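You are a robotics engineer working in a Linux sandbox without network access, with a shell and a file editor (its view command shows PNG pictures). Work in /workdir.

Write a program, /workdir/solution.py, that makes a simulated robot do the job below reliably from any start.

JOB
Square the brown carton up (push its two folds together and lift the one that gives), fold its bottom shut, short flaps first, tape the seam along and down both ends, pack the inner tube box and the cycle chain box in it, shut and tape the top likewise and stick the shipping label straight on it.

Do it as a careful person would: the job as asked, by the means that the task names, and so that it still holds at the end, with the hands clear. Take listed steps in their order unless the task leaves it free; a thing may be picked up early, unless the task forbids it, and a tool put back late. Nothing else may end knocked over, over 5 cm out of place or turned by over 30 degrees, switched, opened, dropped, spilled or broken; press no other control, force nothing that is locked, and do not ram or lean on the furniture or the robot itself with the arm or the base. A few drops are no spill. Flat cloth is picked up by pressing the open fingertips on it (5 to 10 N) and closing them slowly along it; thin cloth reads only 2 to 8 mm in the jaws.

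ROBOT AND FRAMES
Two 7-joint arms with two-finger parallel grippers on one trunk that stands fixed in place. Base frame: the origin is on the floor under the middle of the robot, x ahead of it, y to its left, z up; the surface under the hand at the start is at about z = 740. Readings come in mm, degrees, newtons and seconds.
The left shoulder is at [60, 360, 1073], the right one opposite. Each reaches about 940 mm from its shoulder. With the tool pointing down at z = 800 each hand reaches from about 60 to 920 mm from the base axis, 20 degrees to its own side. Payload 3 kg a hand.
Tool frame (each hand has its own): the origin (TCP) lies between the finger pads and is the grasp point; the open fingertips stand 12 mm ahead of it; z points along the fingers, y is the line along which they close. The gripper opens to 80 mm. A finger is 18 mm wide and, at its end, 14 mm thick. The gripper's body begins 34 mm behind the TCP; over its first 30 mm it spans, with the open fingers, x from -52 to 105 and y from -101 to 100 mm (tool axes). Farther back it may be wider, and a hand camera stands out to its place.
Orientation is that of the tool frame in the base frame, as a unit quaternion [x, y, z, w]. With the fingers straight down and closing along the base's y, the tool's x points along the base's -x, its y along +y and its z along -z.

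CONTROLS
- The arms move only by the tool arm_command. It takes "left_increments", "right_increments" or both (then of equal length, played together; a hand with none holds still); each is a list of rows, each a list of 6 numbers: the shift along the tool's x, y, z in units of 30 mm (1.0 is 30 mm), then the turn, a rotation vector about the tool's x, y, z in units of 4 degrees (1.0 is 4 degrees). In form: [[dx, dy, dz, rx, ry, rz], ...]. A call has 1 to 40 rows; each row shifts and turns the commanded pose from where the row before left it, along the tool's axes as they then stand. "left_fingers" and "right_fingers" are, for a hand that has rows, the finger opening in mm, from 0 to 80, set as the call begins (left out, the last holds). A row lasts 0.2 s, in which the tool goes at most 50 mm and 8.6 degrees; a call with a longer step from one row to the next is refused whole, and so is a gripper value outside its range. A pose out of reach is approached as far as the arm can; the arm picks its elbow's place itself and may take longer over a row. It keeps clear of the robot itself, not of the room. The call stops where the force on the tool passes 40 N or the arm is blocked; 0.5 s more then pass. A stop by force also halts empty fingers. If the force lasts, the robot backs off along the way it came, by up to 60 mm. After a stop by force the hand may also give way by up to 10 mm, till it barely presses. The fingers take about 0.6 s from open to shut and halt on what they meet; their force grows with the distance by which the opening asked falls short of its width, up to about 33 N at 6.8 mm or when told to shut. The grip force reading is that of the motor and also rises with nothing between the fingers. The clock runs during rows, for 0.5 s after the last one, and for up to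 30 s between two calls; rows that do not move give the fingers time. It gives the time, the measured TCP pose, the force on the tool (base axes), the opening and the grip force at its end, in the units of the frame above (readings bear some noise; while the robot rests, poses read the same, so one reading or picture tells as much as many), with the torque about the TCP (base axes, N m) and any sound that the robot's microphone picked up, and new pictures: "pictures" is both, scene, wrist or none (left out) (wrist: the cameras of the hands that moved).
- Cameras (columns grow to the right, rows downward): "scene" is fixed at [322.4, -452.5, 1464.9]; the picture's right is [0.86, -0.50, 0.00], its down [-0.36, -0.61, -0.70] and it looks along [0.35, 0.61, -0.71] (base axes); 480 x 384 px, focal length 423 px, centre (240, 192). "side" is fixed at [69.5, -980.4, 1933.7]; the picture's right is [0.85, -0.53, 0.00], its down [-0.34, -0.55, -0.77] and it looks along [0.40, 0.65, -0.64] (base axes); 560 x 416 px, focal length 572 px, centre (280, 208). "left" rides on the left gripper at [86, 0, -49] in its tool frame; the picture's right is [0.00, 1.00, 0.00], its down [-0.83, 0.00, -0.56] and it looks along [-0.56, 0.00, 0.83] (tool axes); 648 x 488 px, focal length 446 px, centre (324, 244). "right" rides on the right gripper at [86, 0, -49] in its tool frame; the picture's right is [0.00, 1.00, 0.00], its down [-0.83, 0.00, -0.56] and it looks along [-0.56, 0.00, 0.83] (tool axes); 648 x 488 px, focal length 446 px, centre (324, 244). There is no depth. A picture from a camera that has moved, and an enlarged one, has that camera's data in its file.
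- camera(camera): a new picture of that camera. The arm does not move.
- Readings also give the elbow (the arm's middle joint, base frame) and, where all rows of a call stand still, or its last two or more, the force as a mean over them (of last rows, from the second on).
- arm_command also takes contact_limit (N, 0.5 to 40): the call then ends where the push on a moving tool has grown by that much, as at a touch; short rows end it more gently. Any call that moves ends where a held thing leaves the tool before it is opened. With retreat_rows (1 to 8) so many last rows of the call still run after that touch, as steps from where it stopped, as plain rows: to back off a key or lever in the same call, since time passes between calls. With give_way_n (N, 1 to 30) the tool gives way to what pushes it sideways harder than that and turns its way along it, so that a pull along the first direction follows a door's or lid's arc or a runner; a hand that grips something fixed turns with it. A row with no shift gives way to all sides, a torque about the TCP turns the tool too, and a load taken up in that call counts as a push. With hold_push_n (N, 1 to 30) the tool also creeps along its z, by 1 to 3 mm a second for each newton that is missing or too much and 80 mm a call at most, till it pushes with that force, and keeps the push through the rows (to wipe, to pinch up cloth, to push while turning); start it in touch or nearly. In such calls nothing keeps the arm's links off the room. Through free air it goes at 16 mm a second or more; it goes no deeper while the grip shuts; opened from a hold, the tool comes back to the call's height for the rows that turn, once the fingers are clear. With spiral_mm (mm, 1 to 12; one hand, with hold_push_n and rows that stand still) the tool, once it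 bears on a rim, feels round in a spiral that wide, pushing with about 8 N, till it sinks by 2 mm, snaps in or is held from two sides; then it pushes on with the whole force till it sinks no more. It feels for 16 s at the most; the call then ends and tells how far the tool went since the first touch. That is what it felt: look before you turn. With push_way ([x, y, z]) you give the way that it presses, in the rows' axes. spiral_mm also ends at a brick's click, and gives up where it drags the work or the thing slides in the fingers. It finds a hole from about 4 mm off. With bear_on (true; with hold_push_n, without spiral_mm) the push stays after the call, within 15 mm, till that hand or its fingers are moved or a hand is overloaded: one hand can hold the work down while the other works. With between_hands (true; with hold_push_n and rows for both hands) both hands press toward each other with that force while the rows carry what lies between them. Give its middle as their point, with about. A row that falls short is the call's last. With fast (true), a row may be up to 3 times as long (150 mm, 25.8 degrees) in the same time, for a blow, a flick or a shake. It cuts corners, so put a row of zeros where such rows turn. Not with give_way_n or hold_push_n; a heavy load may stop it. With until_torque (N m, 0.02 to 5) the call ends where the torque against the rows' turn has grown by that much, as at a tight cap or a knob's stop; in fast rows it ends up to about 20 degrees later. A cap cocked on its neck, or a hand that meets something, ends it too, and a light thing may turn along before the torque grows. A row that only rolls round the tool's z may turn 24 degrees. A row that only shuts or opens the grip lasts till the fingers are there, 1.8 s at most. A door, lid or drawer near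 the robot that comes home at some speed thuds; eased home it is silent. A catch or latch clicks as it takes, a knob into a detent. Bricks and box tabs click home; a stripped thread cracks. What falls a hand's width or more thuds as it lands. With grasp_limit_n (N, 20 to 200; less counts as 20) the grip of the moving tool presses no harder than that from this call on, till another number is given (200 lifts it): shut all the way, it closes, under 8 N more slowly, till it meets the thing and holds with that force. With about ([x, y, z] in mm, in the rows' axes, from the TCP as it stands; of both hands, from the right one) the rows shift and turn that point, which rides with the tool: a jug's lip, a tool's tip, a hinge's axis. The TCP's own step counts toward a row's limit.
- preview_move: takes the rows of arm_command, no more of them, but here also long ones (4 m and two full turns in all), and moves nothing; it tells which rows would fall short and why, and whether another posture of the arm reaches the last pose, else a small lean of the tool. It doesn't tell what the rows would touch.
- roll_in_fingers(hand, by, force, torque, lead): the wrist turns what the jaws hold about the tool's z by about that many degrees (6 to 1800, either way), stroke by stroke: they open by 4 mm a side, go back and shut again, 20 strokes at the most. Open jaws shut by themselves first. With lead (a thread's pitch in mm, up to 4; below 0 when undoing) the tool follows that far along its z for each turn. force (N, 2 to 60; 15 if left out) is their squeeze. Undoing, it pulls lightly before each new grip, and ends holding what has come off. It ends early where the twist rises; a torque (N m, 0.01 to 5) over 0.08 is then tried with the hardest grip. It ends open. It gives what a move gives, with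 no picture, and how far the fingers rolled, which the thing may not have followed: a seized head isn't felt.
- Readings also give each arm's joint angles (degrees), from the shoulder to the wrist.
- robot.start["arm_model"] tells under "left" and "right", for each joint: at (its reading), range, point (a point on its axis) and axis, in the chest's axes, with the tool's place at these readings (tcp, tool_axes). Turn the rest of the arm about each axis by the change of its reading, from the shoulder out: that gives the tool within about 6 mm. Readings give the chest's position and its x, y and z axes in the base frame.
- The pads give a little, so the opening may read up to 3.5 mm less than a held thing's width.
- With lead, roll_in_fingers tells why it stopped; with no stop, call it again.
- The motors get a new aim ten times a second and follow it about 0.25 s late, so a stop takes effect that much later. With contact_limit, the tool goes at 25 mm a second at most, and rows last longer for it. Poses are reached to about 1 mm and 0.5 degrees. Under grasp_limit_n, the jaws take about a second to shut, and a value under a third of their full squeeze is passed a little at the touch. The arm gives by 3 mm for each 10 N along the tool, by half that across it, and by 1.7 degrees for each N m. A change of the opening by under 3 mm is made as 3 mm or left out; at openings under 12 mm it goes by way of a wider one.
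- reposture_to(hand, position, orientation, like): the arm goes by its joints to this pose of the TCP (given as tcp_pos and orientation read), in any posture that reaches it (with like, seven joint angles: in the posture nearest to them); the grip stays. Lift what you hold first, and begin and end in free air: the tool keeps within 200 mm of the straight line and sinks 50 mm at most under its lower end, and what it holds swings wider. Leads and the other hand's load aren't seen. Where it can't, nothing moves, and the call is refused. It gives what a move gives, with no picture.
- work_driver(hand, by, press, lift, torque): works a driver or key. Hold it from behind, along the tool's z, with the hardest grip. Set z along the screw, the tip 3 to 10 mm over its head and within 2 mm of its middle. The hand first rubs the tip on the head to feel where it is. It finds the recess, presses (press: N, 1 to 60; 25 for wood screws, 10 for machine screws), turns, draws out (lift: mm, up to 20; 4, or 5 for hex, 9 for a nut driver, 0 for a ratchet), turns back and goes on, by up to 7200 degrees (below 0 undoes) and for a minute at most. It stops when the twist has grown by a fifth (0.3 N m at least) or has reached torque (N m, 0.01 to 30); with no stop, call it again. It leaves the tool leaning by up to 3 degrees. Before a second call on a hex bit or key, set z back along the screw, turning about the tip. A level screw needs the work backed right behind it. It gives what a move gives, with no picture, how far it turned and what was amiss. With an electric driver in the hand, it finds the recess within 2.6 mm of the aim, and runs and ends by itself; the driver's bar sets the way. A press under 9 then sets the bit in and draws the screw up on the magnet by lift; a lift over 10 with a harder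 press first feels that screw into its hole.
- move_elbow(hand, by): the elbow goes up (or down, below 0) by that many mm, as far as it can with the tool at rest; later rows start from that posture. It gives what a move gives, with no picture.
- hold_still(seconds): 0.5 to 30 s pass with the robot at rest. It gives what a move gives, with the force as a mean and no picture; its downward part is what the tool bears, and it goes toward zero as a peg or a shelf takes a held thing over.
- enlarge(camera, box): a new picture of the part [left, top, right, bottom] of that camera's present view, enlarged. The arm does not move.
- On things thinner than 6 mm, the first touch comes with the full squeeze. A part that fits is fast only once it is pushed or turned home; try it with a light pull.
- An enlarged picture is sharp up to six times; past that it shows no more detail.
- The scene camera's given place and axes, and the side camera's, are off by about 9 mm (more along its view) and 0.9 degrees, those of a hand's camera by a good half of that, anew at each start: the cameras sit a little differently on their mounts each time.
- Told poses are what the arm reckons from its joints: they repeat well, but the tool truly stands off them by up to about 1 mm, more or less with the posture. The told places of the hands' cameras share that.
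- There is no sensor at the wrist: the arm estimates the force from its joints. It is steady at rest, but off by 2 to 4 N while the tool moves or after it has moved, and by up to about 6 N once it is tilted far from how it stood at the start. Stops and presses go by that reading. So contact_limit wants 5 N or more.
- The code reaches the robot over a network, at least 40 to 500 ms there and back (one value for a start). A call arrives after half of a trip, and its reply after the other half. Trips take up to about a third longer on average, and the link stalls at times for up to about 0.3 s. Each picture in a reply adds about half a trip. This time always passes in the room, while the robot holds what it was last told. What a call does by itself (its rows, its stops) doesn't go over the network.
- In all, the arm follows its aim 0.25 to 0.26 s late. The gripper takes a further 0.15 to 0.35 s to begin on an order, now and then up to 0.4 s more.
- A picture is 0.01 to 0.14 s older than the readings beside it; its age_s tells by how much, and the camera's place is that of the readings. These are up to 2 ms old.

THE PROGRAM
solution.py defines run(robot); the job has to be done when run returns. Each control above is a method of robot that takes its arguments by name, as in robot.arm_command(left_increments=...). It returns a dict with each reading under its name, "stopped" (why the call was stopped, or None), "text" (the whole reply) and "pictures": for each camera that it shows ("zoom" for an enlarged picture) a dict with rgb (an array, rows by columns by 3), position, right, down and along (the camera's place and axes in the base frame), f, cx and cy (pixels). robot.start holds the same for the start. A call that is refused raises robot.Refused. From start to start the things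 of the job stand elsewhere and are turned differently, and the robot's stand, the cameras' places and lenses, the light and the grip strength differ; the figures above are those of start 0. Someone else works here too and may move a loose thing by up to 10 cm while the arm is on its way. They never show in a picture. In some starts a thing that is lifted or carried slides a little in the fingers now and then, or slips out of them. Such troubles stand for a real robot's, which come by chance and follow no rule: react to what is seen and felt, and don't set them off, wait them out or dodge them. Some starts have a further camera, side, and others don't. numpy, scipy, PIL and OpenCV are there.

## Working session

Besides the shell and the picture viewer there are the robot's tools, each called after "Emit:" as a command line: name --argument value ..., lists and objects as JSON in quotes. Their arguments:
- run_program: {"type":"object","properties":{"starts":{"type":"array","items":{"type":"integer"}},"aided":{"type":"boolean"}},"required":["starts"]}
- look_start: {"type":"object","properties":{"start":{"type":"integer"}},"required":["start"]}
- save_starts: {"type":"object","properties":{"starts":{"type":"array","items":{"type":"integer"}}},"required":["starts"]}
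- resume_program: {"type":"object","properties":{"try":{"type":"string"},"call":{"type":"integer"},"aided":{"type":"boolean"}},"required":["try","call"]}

Start 0 reads:
clock: 0.0
left_tcp_pos: [369.1, 415.3, 1085.2]
left_orientation: [0.0, 1.0, 0.0, 0.0]
left_contact_force: [0.0, 0.0, 0.0]
left_ft_torque: [0.0, 0.0, 0.0]
left_opening: 80.2
left_finger_force: 0.1
left_joint angles: [-9.2, -44.2, -0.8, 155.8, -0.6, 68.4, -9.5]
left_elbow: [-98.9, 335.1, 1357.0]
right_tcp_pos: [568.0, -8.8, 1042.4]
right_orientation: [0.0, 1.0, 0.0, 0.0]
right_contact_force: [0.0, 0.0, 0.0]
right_ft_torque: [0.0, 0.0, 0.0]
right_opening: 80.2
right_finger_force: 0.0
right_joint angles: [29.8, 13.4, 5.2, 105.4, -1.4, 61.3, 35.6]
right_elbow: [189.0, -277.1, 1361.3]
chest position: [-0.1, -0.1, 1073.1]
chest axes: [[1.0, 0.0, 0.0], [0.0, 1.0, 0.0], [0.0, 0.0, 1.0]]
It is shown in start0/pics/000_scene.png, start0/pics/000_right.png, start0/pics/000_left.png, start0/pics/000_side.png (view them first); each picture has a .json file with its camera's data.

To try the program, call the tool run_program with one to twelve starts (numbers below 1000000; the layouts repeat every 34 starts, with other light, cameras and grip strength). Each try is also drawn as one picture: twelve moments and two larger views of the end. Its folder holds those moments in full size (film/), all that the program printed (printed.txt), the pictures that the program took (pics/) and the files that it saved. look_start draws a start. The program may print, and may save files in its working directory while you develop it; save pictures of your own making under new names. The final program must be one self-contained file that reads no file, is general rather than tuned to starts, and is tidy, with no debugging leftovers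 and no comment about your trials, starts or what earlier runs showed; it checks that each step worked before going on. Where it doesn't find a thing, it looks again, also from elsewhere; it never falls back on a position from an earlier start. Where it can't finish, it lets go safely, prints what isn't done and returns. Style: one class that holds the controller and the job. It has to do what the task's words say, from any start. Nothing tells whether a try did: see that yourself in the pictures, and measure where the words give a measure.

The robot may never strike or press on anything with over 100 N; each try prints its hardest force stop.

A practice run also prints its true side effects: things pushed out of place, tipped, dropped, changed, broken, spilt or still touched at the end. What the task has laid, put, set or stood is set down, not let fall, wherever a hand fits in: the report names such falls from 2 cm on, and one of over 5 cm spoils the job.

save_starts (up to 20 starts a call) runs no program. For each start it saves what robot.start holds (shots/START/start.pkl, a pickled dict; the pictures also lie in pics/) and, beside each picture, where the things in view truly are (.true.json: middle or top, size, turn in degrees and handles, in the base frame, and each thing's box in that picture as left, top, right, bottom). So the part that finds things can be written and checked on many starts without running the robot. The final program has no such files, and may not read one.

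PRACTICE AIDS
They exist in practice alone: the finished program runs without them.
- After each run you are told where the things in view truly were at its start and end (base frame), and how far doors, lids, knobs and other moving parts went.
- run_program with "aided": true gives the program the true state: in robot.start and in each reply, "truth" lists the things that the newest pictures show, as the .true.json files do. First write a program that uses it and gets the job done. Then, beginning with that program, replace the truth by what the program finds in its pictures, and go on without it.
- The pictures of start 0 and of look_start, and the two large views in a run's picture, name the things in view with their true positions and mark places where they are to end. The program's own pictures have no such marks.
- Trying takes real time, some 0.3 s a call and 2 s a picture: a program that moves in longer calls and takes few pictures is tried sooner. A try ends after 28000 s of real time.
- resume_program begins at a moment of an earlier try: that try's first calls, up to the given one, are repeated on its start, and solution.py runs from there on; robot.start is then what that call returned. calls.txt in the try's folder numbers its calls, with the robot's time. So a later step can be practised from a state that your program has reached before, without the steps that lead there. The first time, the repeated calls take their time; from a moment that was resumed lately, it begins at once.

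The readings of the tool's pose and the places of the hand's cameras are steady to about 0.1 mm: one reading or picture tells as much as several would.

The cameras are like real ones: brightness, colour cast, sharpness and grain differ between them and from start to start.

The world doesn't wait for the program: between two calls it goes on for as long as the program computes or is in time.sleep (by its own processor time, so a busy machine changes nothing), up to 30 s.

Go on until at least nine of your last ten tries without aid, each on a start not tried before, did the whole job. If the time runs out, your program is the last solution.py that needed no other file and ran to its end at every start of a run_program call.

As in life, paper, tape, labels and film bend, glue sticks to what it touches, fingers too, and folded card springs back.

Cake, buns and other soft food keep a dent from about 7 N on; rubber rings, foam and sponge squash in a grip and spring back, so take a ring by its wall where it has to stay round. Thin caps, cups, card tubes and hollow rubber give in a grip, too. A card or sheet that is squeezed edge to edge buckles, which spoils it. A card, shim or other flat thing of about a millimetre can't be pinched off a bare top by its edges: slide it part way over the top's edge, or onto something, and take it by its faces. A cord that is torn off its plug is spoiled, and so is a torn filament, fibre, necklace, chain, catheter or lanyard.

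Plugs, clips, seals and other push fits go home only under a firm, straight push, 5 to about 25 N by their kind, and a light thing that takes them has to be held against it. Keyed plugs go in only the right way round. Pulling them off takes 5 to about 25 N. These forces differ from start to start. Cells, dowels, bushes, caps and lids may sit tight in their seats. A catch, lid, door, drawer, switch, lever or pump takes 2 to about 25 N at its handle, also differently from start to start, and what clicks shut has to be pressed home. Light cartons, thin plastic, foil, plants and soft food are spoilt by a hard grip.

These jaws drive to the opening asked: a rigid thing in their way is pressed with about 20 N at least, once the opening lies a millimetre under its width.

```bash
cd /workdir; ls -laR . | head -60; cat start0/pics/*.json; nproc; free -g; python3 --version
```

```text
.:
total 16
drwxr-xr-x  4 agent agent 4096 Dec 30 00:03 .
drwxr-xr-x 22 root  root  4096 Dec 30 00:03 ..
drwxr-xr-x  2 agent agent 4096 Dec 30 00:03 pics
drwxr-xr-x  3 agent agent 4096 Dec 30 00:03 start0

./pics:
total 8
drwxr-xr-x 2 agent agent 4096 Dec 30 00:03 .
drwxr-xr-x 4 agent agent 4096 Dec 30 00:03 ..

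./start0:
total 12
drwxr-xr-x 3 agent agent 4096 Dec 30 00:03 .
drwxr-xr-x 4 agent agent 4096 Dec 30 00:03 ..
drwxr-xr-x 2 agent agent 4096 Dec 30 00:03 pics

./start0/pics:
total 1436
drwxr-xr-x 2 agent agent   4096 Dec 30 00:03 .
drwxr-xr-x 3 agent agent   4096 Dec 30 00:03 ..
-rw-r--r-- 1 agent agent    190 Jan  1  1970 000_left.json
-rw-r--r-- 1 agent agent 407123 Jan  1  1970 000_left.png
-rw-r--r-- 1 agent agent    194 Jan  1  1970 000_right.json
-rw-r--r-- 1 agent agent 429944 Jan  1  1970 000_right.png
-rw-r--r-- 1 agent agent    195 Jan  1  1970 000_scene.json
-rw-r--r-- 1 agent agent 278109 Jan  1  1970 000_scene.png
-rw-r--r-- 1 agent agent    195 Jan  1  1970 000_side.json
-rw-r--r-- 1 agent agent 324892 Jan  1  1970 000_side.png
{"position": [283.4, 415.6, 1134.2], "right": [0.0, 1.0, 0.0008], "down": [0.8278, -0.0005, 0.5611], "along": [0.5611, 0.0007, -0.8278], "f": 446.3, "cx": 324.0, "cy": 244.0, "age_s": 0.088}{"position": [482.0, -9.2, 1091.5], "right": [0.0008, 1.0, -0.0001], "down": [0.8278, -0.0006, 0.5611], "along": [0.5611, -0.0005, -0.8278], "f": 446.3, "cx": 324.0, "cy": 244.0, "age_s": 0.104}{"position": [322.4, -452.5, 1464.9], "right": [0.8648, -0.5022, 0.0], "down": [-0.3571, -0.615, -0.703], "along": [0.3531, 0.6079, -0.7112], "f": 423.1, "cx": 240.0, "cy": 192.0, "age_s": 0.087}{"position": [69.5, -980.4, 1933.7], "right": [0.849, -0.5284, 0.0], "down": [-0.3402, -0.5466, -0.7651], "along": [0.4043, 0.6496, -0.6439], "f": 571.5, "cx": 280.0, "cy": 208.0, "age_s": 0.098}2
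               total        used        free      shared  buff/cache   available
Mem:               3           0           3           0           0           3
Swap:              0           0           0
Python 3.13.15
```

View /workdir/start0/pics/000_scene.png

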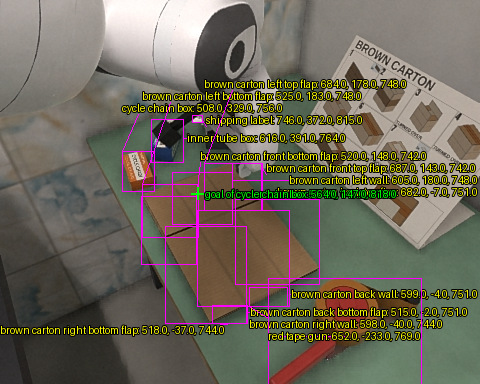

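View /workdir/start0/pics/000_right.png

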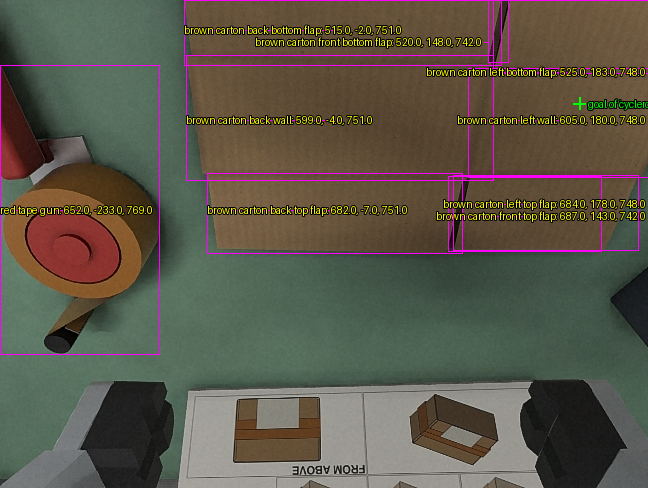

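View /workdir/start0/pics/000_left.png

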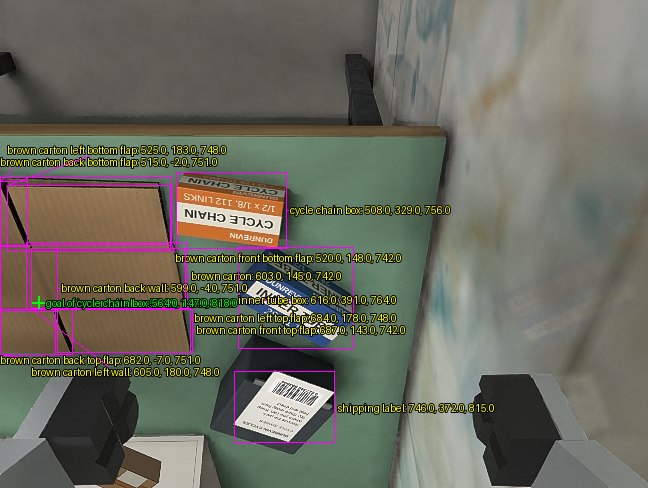

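View /workdir/start0/pics/000_side.png

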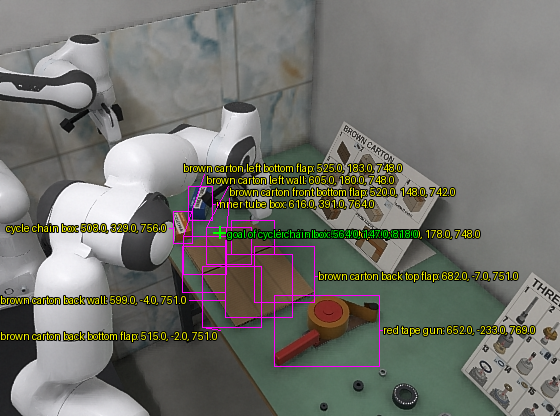

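Emit:
save_starts --starts '[0,1,2,3,4,5,6,7,8,9,10,11,12,13,14,15,16,17,18,19]'

```text
shots/0: start.pkl, pics/000_scene.true.json, pics/000_right.true.json, pics/000_left.true.json, pics/000_side.true.json
shots/1: start.pkl, pics/000_scene.true.json, pics/000_right.true.json, pics/000_left.true.json, pics/000_side.true.json
shots/2: start.pkl, pics/000_scene.true.json, pics/000_right.true.json, pics/000_left.true.json, pics/000_side.true.json
shots/3: start.pkl, pics/000_scene.true.json, pics/000_right.true.json, pics/000_left.true.json, pics/000_side.true.json
shots/4: start.pkl, pics/000_scene.true.json, pics/000_right.true.json, pics/000_left.true.json, pics/000_side.true.json
shots/5: start.pkl, pics/000_scene.true.json, pics/000_right.true.json, pics/000_left.true.json, pics/000_side.true.json
shots/6: start.pkl, pics/000_scene.true.json, pics/000_right.true.json, pics/000_left.true.json, pics/000_side.true.json
shots/7: start.pkl, pics/000_scene.true.json, pics/000_right.true.json, pics/000_left.true.json, pics/000_side.true.json
shots/8: start.pkl, pics/000_scene.true.json, pics/000_right.true.json, pics/000_left.true.json, pics/000_side.true.json
shots/9: start.pkl, pics/000_scene.true.json, pics/000_right.true.json, pics/000_left.true.json, pics/000_side.true.json
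shots/10: start.pkl, pics/000_scene.true.json, pics/000_right.true.json, pics/000_left.true.json, pics/000_side.true.json
shots/11: start.pkl, pics/000_scene.true.json, pics/000_right.true.json, pics/000_left.true.json, pics/000_side.true.json
shots/12: start.pkl, pics/000_scene.true.json, pics/000_right.true.json, pics/000_left.true.json, pics/000_side.true.json
shots/13: start.pkl, pics/000_scene.true.json, pics/000_right.true.json, pics/000_left.true.json, pics/000_side.true.json
shots/14: start.pkl, pics/000_scene.true.json, pics/000_right.true.json, pics/000_left.true.json, pics/000_side.true.json
shots/15: start.pkl, pics/000_scene.true.json, pics/000_right.true.json, pics/000_left.true.json, pics/000_side.true.json
shots/16: start.pkl, pics/000_scene.true.json, pics/000_right.true.json, pics/000_left.true.json, pics/000_side.true.json
shots/17: start.pkl, pics/000_scene.true.json, pics/000_right.true.json, pics/000_left.true.json, pics/000_side.true.json
shots/18: start.pkl, pics/000_scene.true.json, pics/000_right.true.json, pics/000_left.true.json, pics/000_side.true.json
shots/19: start.pkl, pics/000_scene.true.json, pics/000_right.true.json, pics/000_left.true.json, pics/000_side.true.json
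```

Emit:
save_starts --starts '[20,21,22,23,24,25,26,27,28,29,30,31,32,33]'

```text
shots/20: start.pkl, pics/000_scene.true.json, pics/000_right.true.json, pics/000_left.true.json, pics/000_side.true.json
shots/21: start.pkl, pics/000_scene.true.json, pics/000_right.true.json, pics/000_left.true.json, pics/000_side.true.json
shots/22: start.pkl, pics/000_scene.true.json, pics/000_right.true.json, pics/000_left.true.json, pics/000_side.true.json
shots/23: start.pkl, pics/000_scene.true.json, pics/000_right.true.json, pics/000_left.true.json, pics/000_side.true.json
shots/24: start.pkl, pics/000_scene.true.json, pics/000_right.true.json, pics/000_left.true.json, pics/000_side.true.json
shots/25: start.pkl, pics/000_scene.true.json, pics/000_right.true.json, pics/000_left.true.json, pics/000_side.true.json
shots/26: start.pkl, pics/000_scene.true.json, pics/000_right.true.json, pics/000_left.true.json, pics/000_side.true.json
shots/27: start.pkl, pics/000_scene.true.json, pics/000_right.true.json, pics/000_left.true.json, pics/000_side.true.json
shots/28: start.pkl, pics/000_scene.true.json, pics/000_right.true.json, pics/000_left.true.json, pics/000_side.true.json
shots/29: start.pkl, pics/000_scene.true.json, pics/000_right.true.json, pics/000_left.true.json, pics/000_side.true.json
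shots/30: start.pkl, pics/000_scene.true.json, pics/000_right.true.json, pics/000_left.true.json, pics/000_side.true.json
shots/31: start.pkl, pics/000_scene.true.json, pics/000_right.true.json, pics/000_left.true.json, pics/000_side.true.json
shots/32: start.pkl, pics/000_scene.true.json, pics/000_right.true.json, pics/000_left.true.json, pics/000_side.true.json
shots/33: start.pkl, pics/000_scene.true.json, pics/000_right.true.json, pics/000_left.true.json, pics/000_side.true.json
```

```bash
cd /workdir; cat shots/0/pics/000_scene.true.json; echo; python3 -c "
import pickle
s=pickle.load(open('shots/0/start.pkl','rb'))
for k,v in s.items():
    if k=='pictures':
        for c,p in v.items(): print(c,{a:(b if a!='rgb' else b.shape) for a,b in p.items()})
    else: print(k,repr(v))
"
```

```text
{"time_s": 0.0, "things": [{"name": "brown carton", "centre": [603.0, 145.0, 742.0], "size": [220.0, 91.0, 4.0], "yaw": -92.0, "tilt": 0, "foot_top_z": [740.0, 743.0]}, {"name": "inner tube box", "centre": [616.0, 391.0, 764.0], "size": [115.0, 52.0, 48.0], "yaw": 52.0, "tilt": 0, "foot_top_z": [740.0, 788.0], "box": [151, 119, 183, 162]}, {"name": "brown carton inside", "top": [564.0, 147.0, 818.0], "size": [208.0, 138.0], "yaw": -92.0}, {"name": "cycle chain box", "centre": [508.0, 329.0, 756.0], "size": [100.0, 54.0, 32.0], "yaw": -99.0, "tilt": 0, "foot_top_z": [740.0, 772.0], "box": [122, 151, 154, 191]}, {"name": "shipping label", "centre": [746.0, 372.0, 815.0], "size": [76.0, 114.0, 0.0], "yaw": -120.0, "tilt": 0, "foot_top_z": [814.0, 816.0], "box": [192, 115, 202, 122]}, {"name": "brown carton back wall", "centre": [599.0, -4.0, 751.0], "moves": "turns", "axis": [-1.0, 0.03, 0.0], "pivot": [595.0, -114.0, 749.0], "now": 178.0, "shut_open": [90.0, 0.0], "box": [197, 210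, 289, 306]}, {"name": "brown carton back bottom flap", "centre": [515.0, -2.0, 751.0], "handles": [[484.0, -37.0, 751.0]], "moves": "turns", "axis": [-0.03, -1.0, 0.0], "pivot": [553.0, -3.0, 751.0], "now": 0.0, "shut_open": [90.0, 0.0], "box": [165, 226, 246, 323]}, {"name": "brown carton right wall", "centre": [598.0, -40.0, 744.0], "moves": "turns", "axis": [-1.0, 0.03, 0.0], "pivot": [600.0, 35.0, 743.0], "now": 2.0, "shut_open": [90.0, 0.0], "box": [249, 287, 287, 306]}, {"name": "brown carton right bottom flap", "centre": [518.0, -37.0, 744.0], "handles": [[489.0, -12.0, 744.0]], "moves": "turns", "axis": [0.03, 1.0, -0.03], "pivot": [556.0, -38.0, 744.0], "now": -0.0, "shut_open": [90.0, 0.0], "box": [212, 305, 247, 323]}, {"name": "brown carton back top flap", "centre": [682.0, -7.0, 751.0], "handles": [[712.0, -8.0, 751.0]], "moves": "turns", "axis": [0.03, 1.0, 0.0], "pivot": [644.0, -6.0, 751.0], "now": 0.0, "shut_open": [90.0, 0.0], "box": [235, 199, 319, 284]}, {"name": "brown carton front bottom flap", "centre": [520.0, 148.0, 742.0], "handles": [[491.0, 185.0, 742.0]], "moves": "turns", "axis": [0.03, 1.0, 0.0], "pivot": [558.0, 147.0, 742.0], "now": 0.0, "shut_open": [90.0, 0.0], "box": [141, 196, 196, 264]}, {"name": "brown carton left wall", "centre": [605.0, 180.0, 748.0], "moves": "turns", "axis": [-1.0, 0.03, 0.0], "pivot": [602.0, 105.0, 749.0], "now": 2.0, "shut_open": [90.0, 0.0], "box": [172, 172, 232, 224]}, {"name": "brown carton left bottom flap", "centre": [525.0, 183.0, 748.0], "handles": [[494.0, 160.0, 749.0]], "moves": "turns", "axis": [-0.03, -1.0, 0.03], "pivot": [563.0, 182.0, 748.0], "now": 0.0, "shut_open": [90.0, 0.0], "box": [142, 184, 198, 237]}, {"name": "brown carton front top flap", "centre": [687.0, 143.0, 742.0], "handles":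 [[717.0, 142.0, 742.0]], "moves": "turns", "axis": [-0.03, -1.0, 0.0], "pivot": [649.0, 144.0, 742.0], "now": 0.0, "shut_open": [90.0, 0.0], "box": [232, 163, 262, 210]}, {"name": "red tape gun", "centre": [652.0, -233.0, 769.0], "size": [307.0, 125.0, 58.0], "yaw": 5.0, "tilt": 0, "foot_top_z": [740.0, 798.0], "handles": [[560.0, -258.0, 769.0]], "box": [268, 278, 421, 384]}, {"name": "brown carton left top flap", "centre": [684.0, 178.0, 748.0], "handles": [[714.0, 177.0, 748.0]], "moves": "turns", "axis": [0.03, 1.0, -0.03], "pivot": [646.0, 179.0, 748.0], "now": 0.0, "shut_open": [90.0, 0.0], "box": [204, 163, 261, 210]}]}
stopped None
text 'clock: 0.0\nleft_tcp_pos: [369.1, 415.3, 1085.2]\nleft_orientation: [0.0, 1.0, 0.0, 0.0]\nleft_contact_force: [0.0, 0.0, 0.0]\nleft_ft_torque: [0.0, 0.0, 0.0]\nleft_opening: 80.2\nleft_finger_force: 0.1\nleft_joint angles: [-9.2, -44.2, -0.8, 155.8, -0.6, 68.4, -9.5]\nleft_elbow: [-98.9, 335.1, 1357.0]\nright_tcp_pos: [568.0, -8.8, 1042.4]\nright_orientation: [0.0, 1.0, 0.0, 0.0]\nright_contact_force: [0.0, 0.0, 0.0]\nright_ft_torque: [0.0, 0.0, 0.0]\nright_opening: 80.2\nright_finger_force: 0.0\nright_joint angles: [29.8, 13.4, 5.2, 105.4, -1.4, 61.3, 35.6]\nright_elbow: [189.0, -277.1, 1361.3]\nchest position: [-0.1, -0.1, 1073.1]\nchest axes: [[1.0, 0.0, 0.0], [0.0, 1.0, 0.0], [0.0, 0.0, 1.0]]'
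clock 0.0
left_tcp_pos [369.1, 415.3, 1085.2]
left_orientation [0.0, 1.0, 0.0, 0.0]
left_contact_force [0.0, 0.0, 0.0]
left_ft_torque [0.0, 0.0, 0.0]
left_opening 80.2
left_finger_force 0.1
left_joint angles [-9.2, -44.2, -0.8, 155.8, -0.6, 68.4, -9.5]
left_elbow [-98.9, 335.1, 1357.0]
right_tcp_pos [568.0, -8.8, 1042.4]
right_orientation [0.0, 1.0, 0.0, 0.0]
right_contact_force [0.0, 0.0, 0.0]
right_ft_torque [0.0, 0.0, 0.0]
right_opening 80.2
right_finger_force 0.0
right_joint angles [29.8, 13.4, 5.2, 105.4, -1.4, 61.3, 35.6]
right_elbow [189.0, -277.1, 1361.3]
chest position [-0.1, -0.1, 1073.1]
chest axes [[1.0, 0.0, 0.0], [0.0, 1.0, 0.0], [0.0, 0.0, 1.0]]
scene {'position': array([ 322.4, -452.5, 1464.9]), 'right': array([ 0.8648, -0.5022,  0.    ]), 'down': array([-0.3571, -0.615 , -0.703 ]), 'along': array([ 0.3531,  0.6079, -0.7112]), 'f': 423.1, 'cx': 240.0, 'cy': 192.0, 'age_s': 0.087, 'rgb': (384, 480, 3)}
right {'position': array([ 482. ,   -9.2, 1091.5]), 'right': array([ 8.e-04,  1.e+00, -1.e-04]), 'down': array([ 8.278e-01, -6.000e-04,  5.611e-01]), 'along': array([ 5.611e-01, -5.000e-04, -8.278e-01]), 'f': 446.3, 'cx': 324.0, 'cy': 244.0, 'age_s': 0.104, 'rgb': (488, 648, 3)}
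left {'position': array([ 283.4,  415.6, 1134.2]), 'right': array([0.e+00, 1.e+00, 8.e-04]), 'down': array([ 8.278e-01, -5.000e-04,  5.611e-01]), 'along': array([ 5.611e-01,  7.000e-04, -8.278e-01]), 'f': 446.3, 'cx': 324.0, 'cy': 244.0, 'age_s': 0.088, 'rgb': (488, 648, 3)}
side {'position': array([  69.5, -980.4, 1933.7]), 'right': array([ 0.849 , -0.5284,  0.    ]), 'down': array([-0.3402, -0.5466, -0.7651]), 'along': array([ 0.4043,  0.6496, -0.6439]), 'f': 571.5, 'cx': 280.0, 'cy': 208.0, 'age_s': 0.098, 'rgb': (416, 560, 3)}
arm_model {'left': {'at': [-9.21, -44.21, -0.81, 155.83, -0.64, 68.4, -9.54], 'range': [[-164.0, 164.0], [-99.0, 99.0], [-164.0, 164.0], [6.0, 174.0], [-164.0, 164.0], [-33.0, 179.0], [-209.0, 119.0]], 'point': [[60.0, 360.0, 0.0], [60.0, 360.0, 0.0], [-157.5, 324.7, 226.5], [-99.3, 335.3, 284.0], [282.5, 400.6, 219.2], [282.5, 400.6, 219.2], [369.3, 415.3, 112.2]], 'axis': [[0.0, 0.0, -1.0], [-0.1601, 0.9871, 0.0], [0.6883, 0.1116, -0.7168], [-0.1701, 0.9854, -0.0099], [-0.9167, -0.1546, 0.3685], [-0.1661, 0.9861, 0.0005], [0.0004, -0.0004, 1.0]], 'slides': [False, False, False, False, False, False, False], 'tcp': [369.2, 415.3, 12.2], 'tool_axes': [[-1.0, -0.0004, 0.0004], [-0.0004, 1.0, 0.0004], [-0.0004, 0.0004, -1.0]]}, 'right': {'at': [29.81, 13.37, 5.24, 105.38, -1.38, 61.34, 35.61], 'range': [[-164.0, 164.0], [-99.0, 99.0], [-164.0, 164.0], [6.0, 174.0], [-164.0, 164.0], [-33.0, 179.0], [-209.0, 119.0]], 'point': [[60.0, -360.0, 0.0], [60.0, -360.0, 0.0], [123.4, -323.7, 307.4], [189.0, -277.4, 288.4], [496.4, -60.0, 176.5], [496.4, -60.0, 176.5], [567.9, -8.8, 69.5]], 'axis': [[0.0, 0.0, 1.0], [-0.4971, 0.8677, 0.0], [0.2006, 0.1149, 0.9729], [-0.5722, 0.8199, 0.0211], [0.7136, 0.5104, -0.4799], [-0.5817, 0.8134, 0.0], [-0.0003, -0.0002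, -1.0]], 'slides': [False, False, False, False, False, False, False], 'tcp': [567.9, -8.9, -30.5], 'tool_axes': [[-1.0, 0.0006, 0.0003], [0.0006, 1.0, -0.0002], [-0.0003, -0.0002, -1.0]]}}
```

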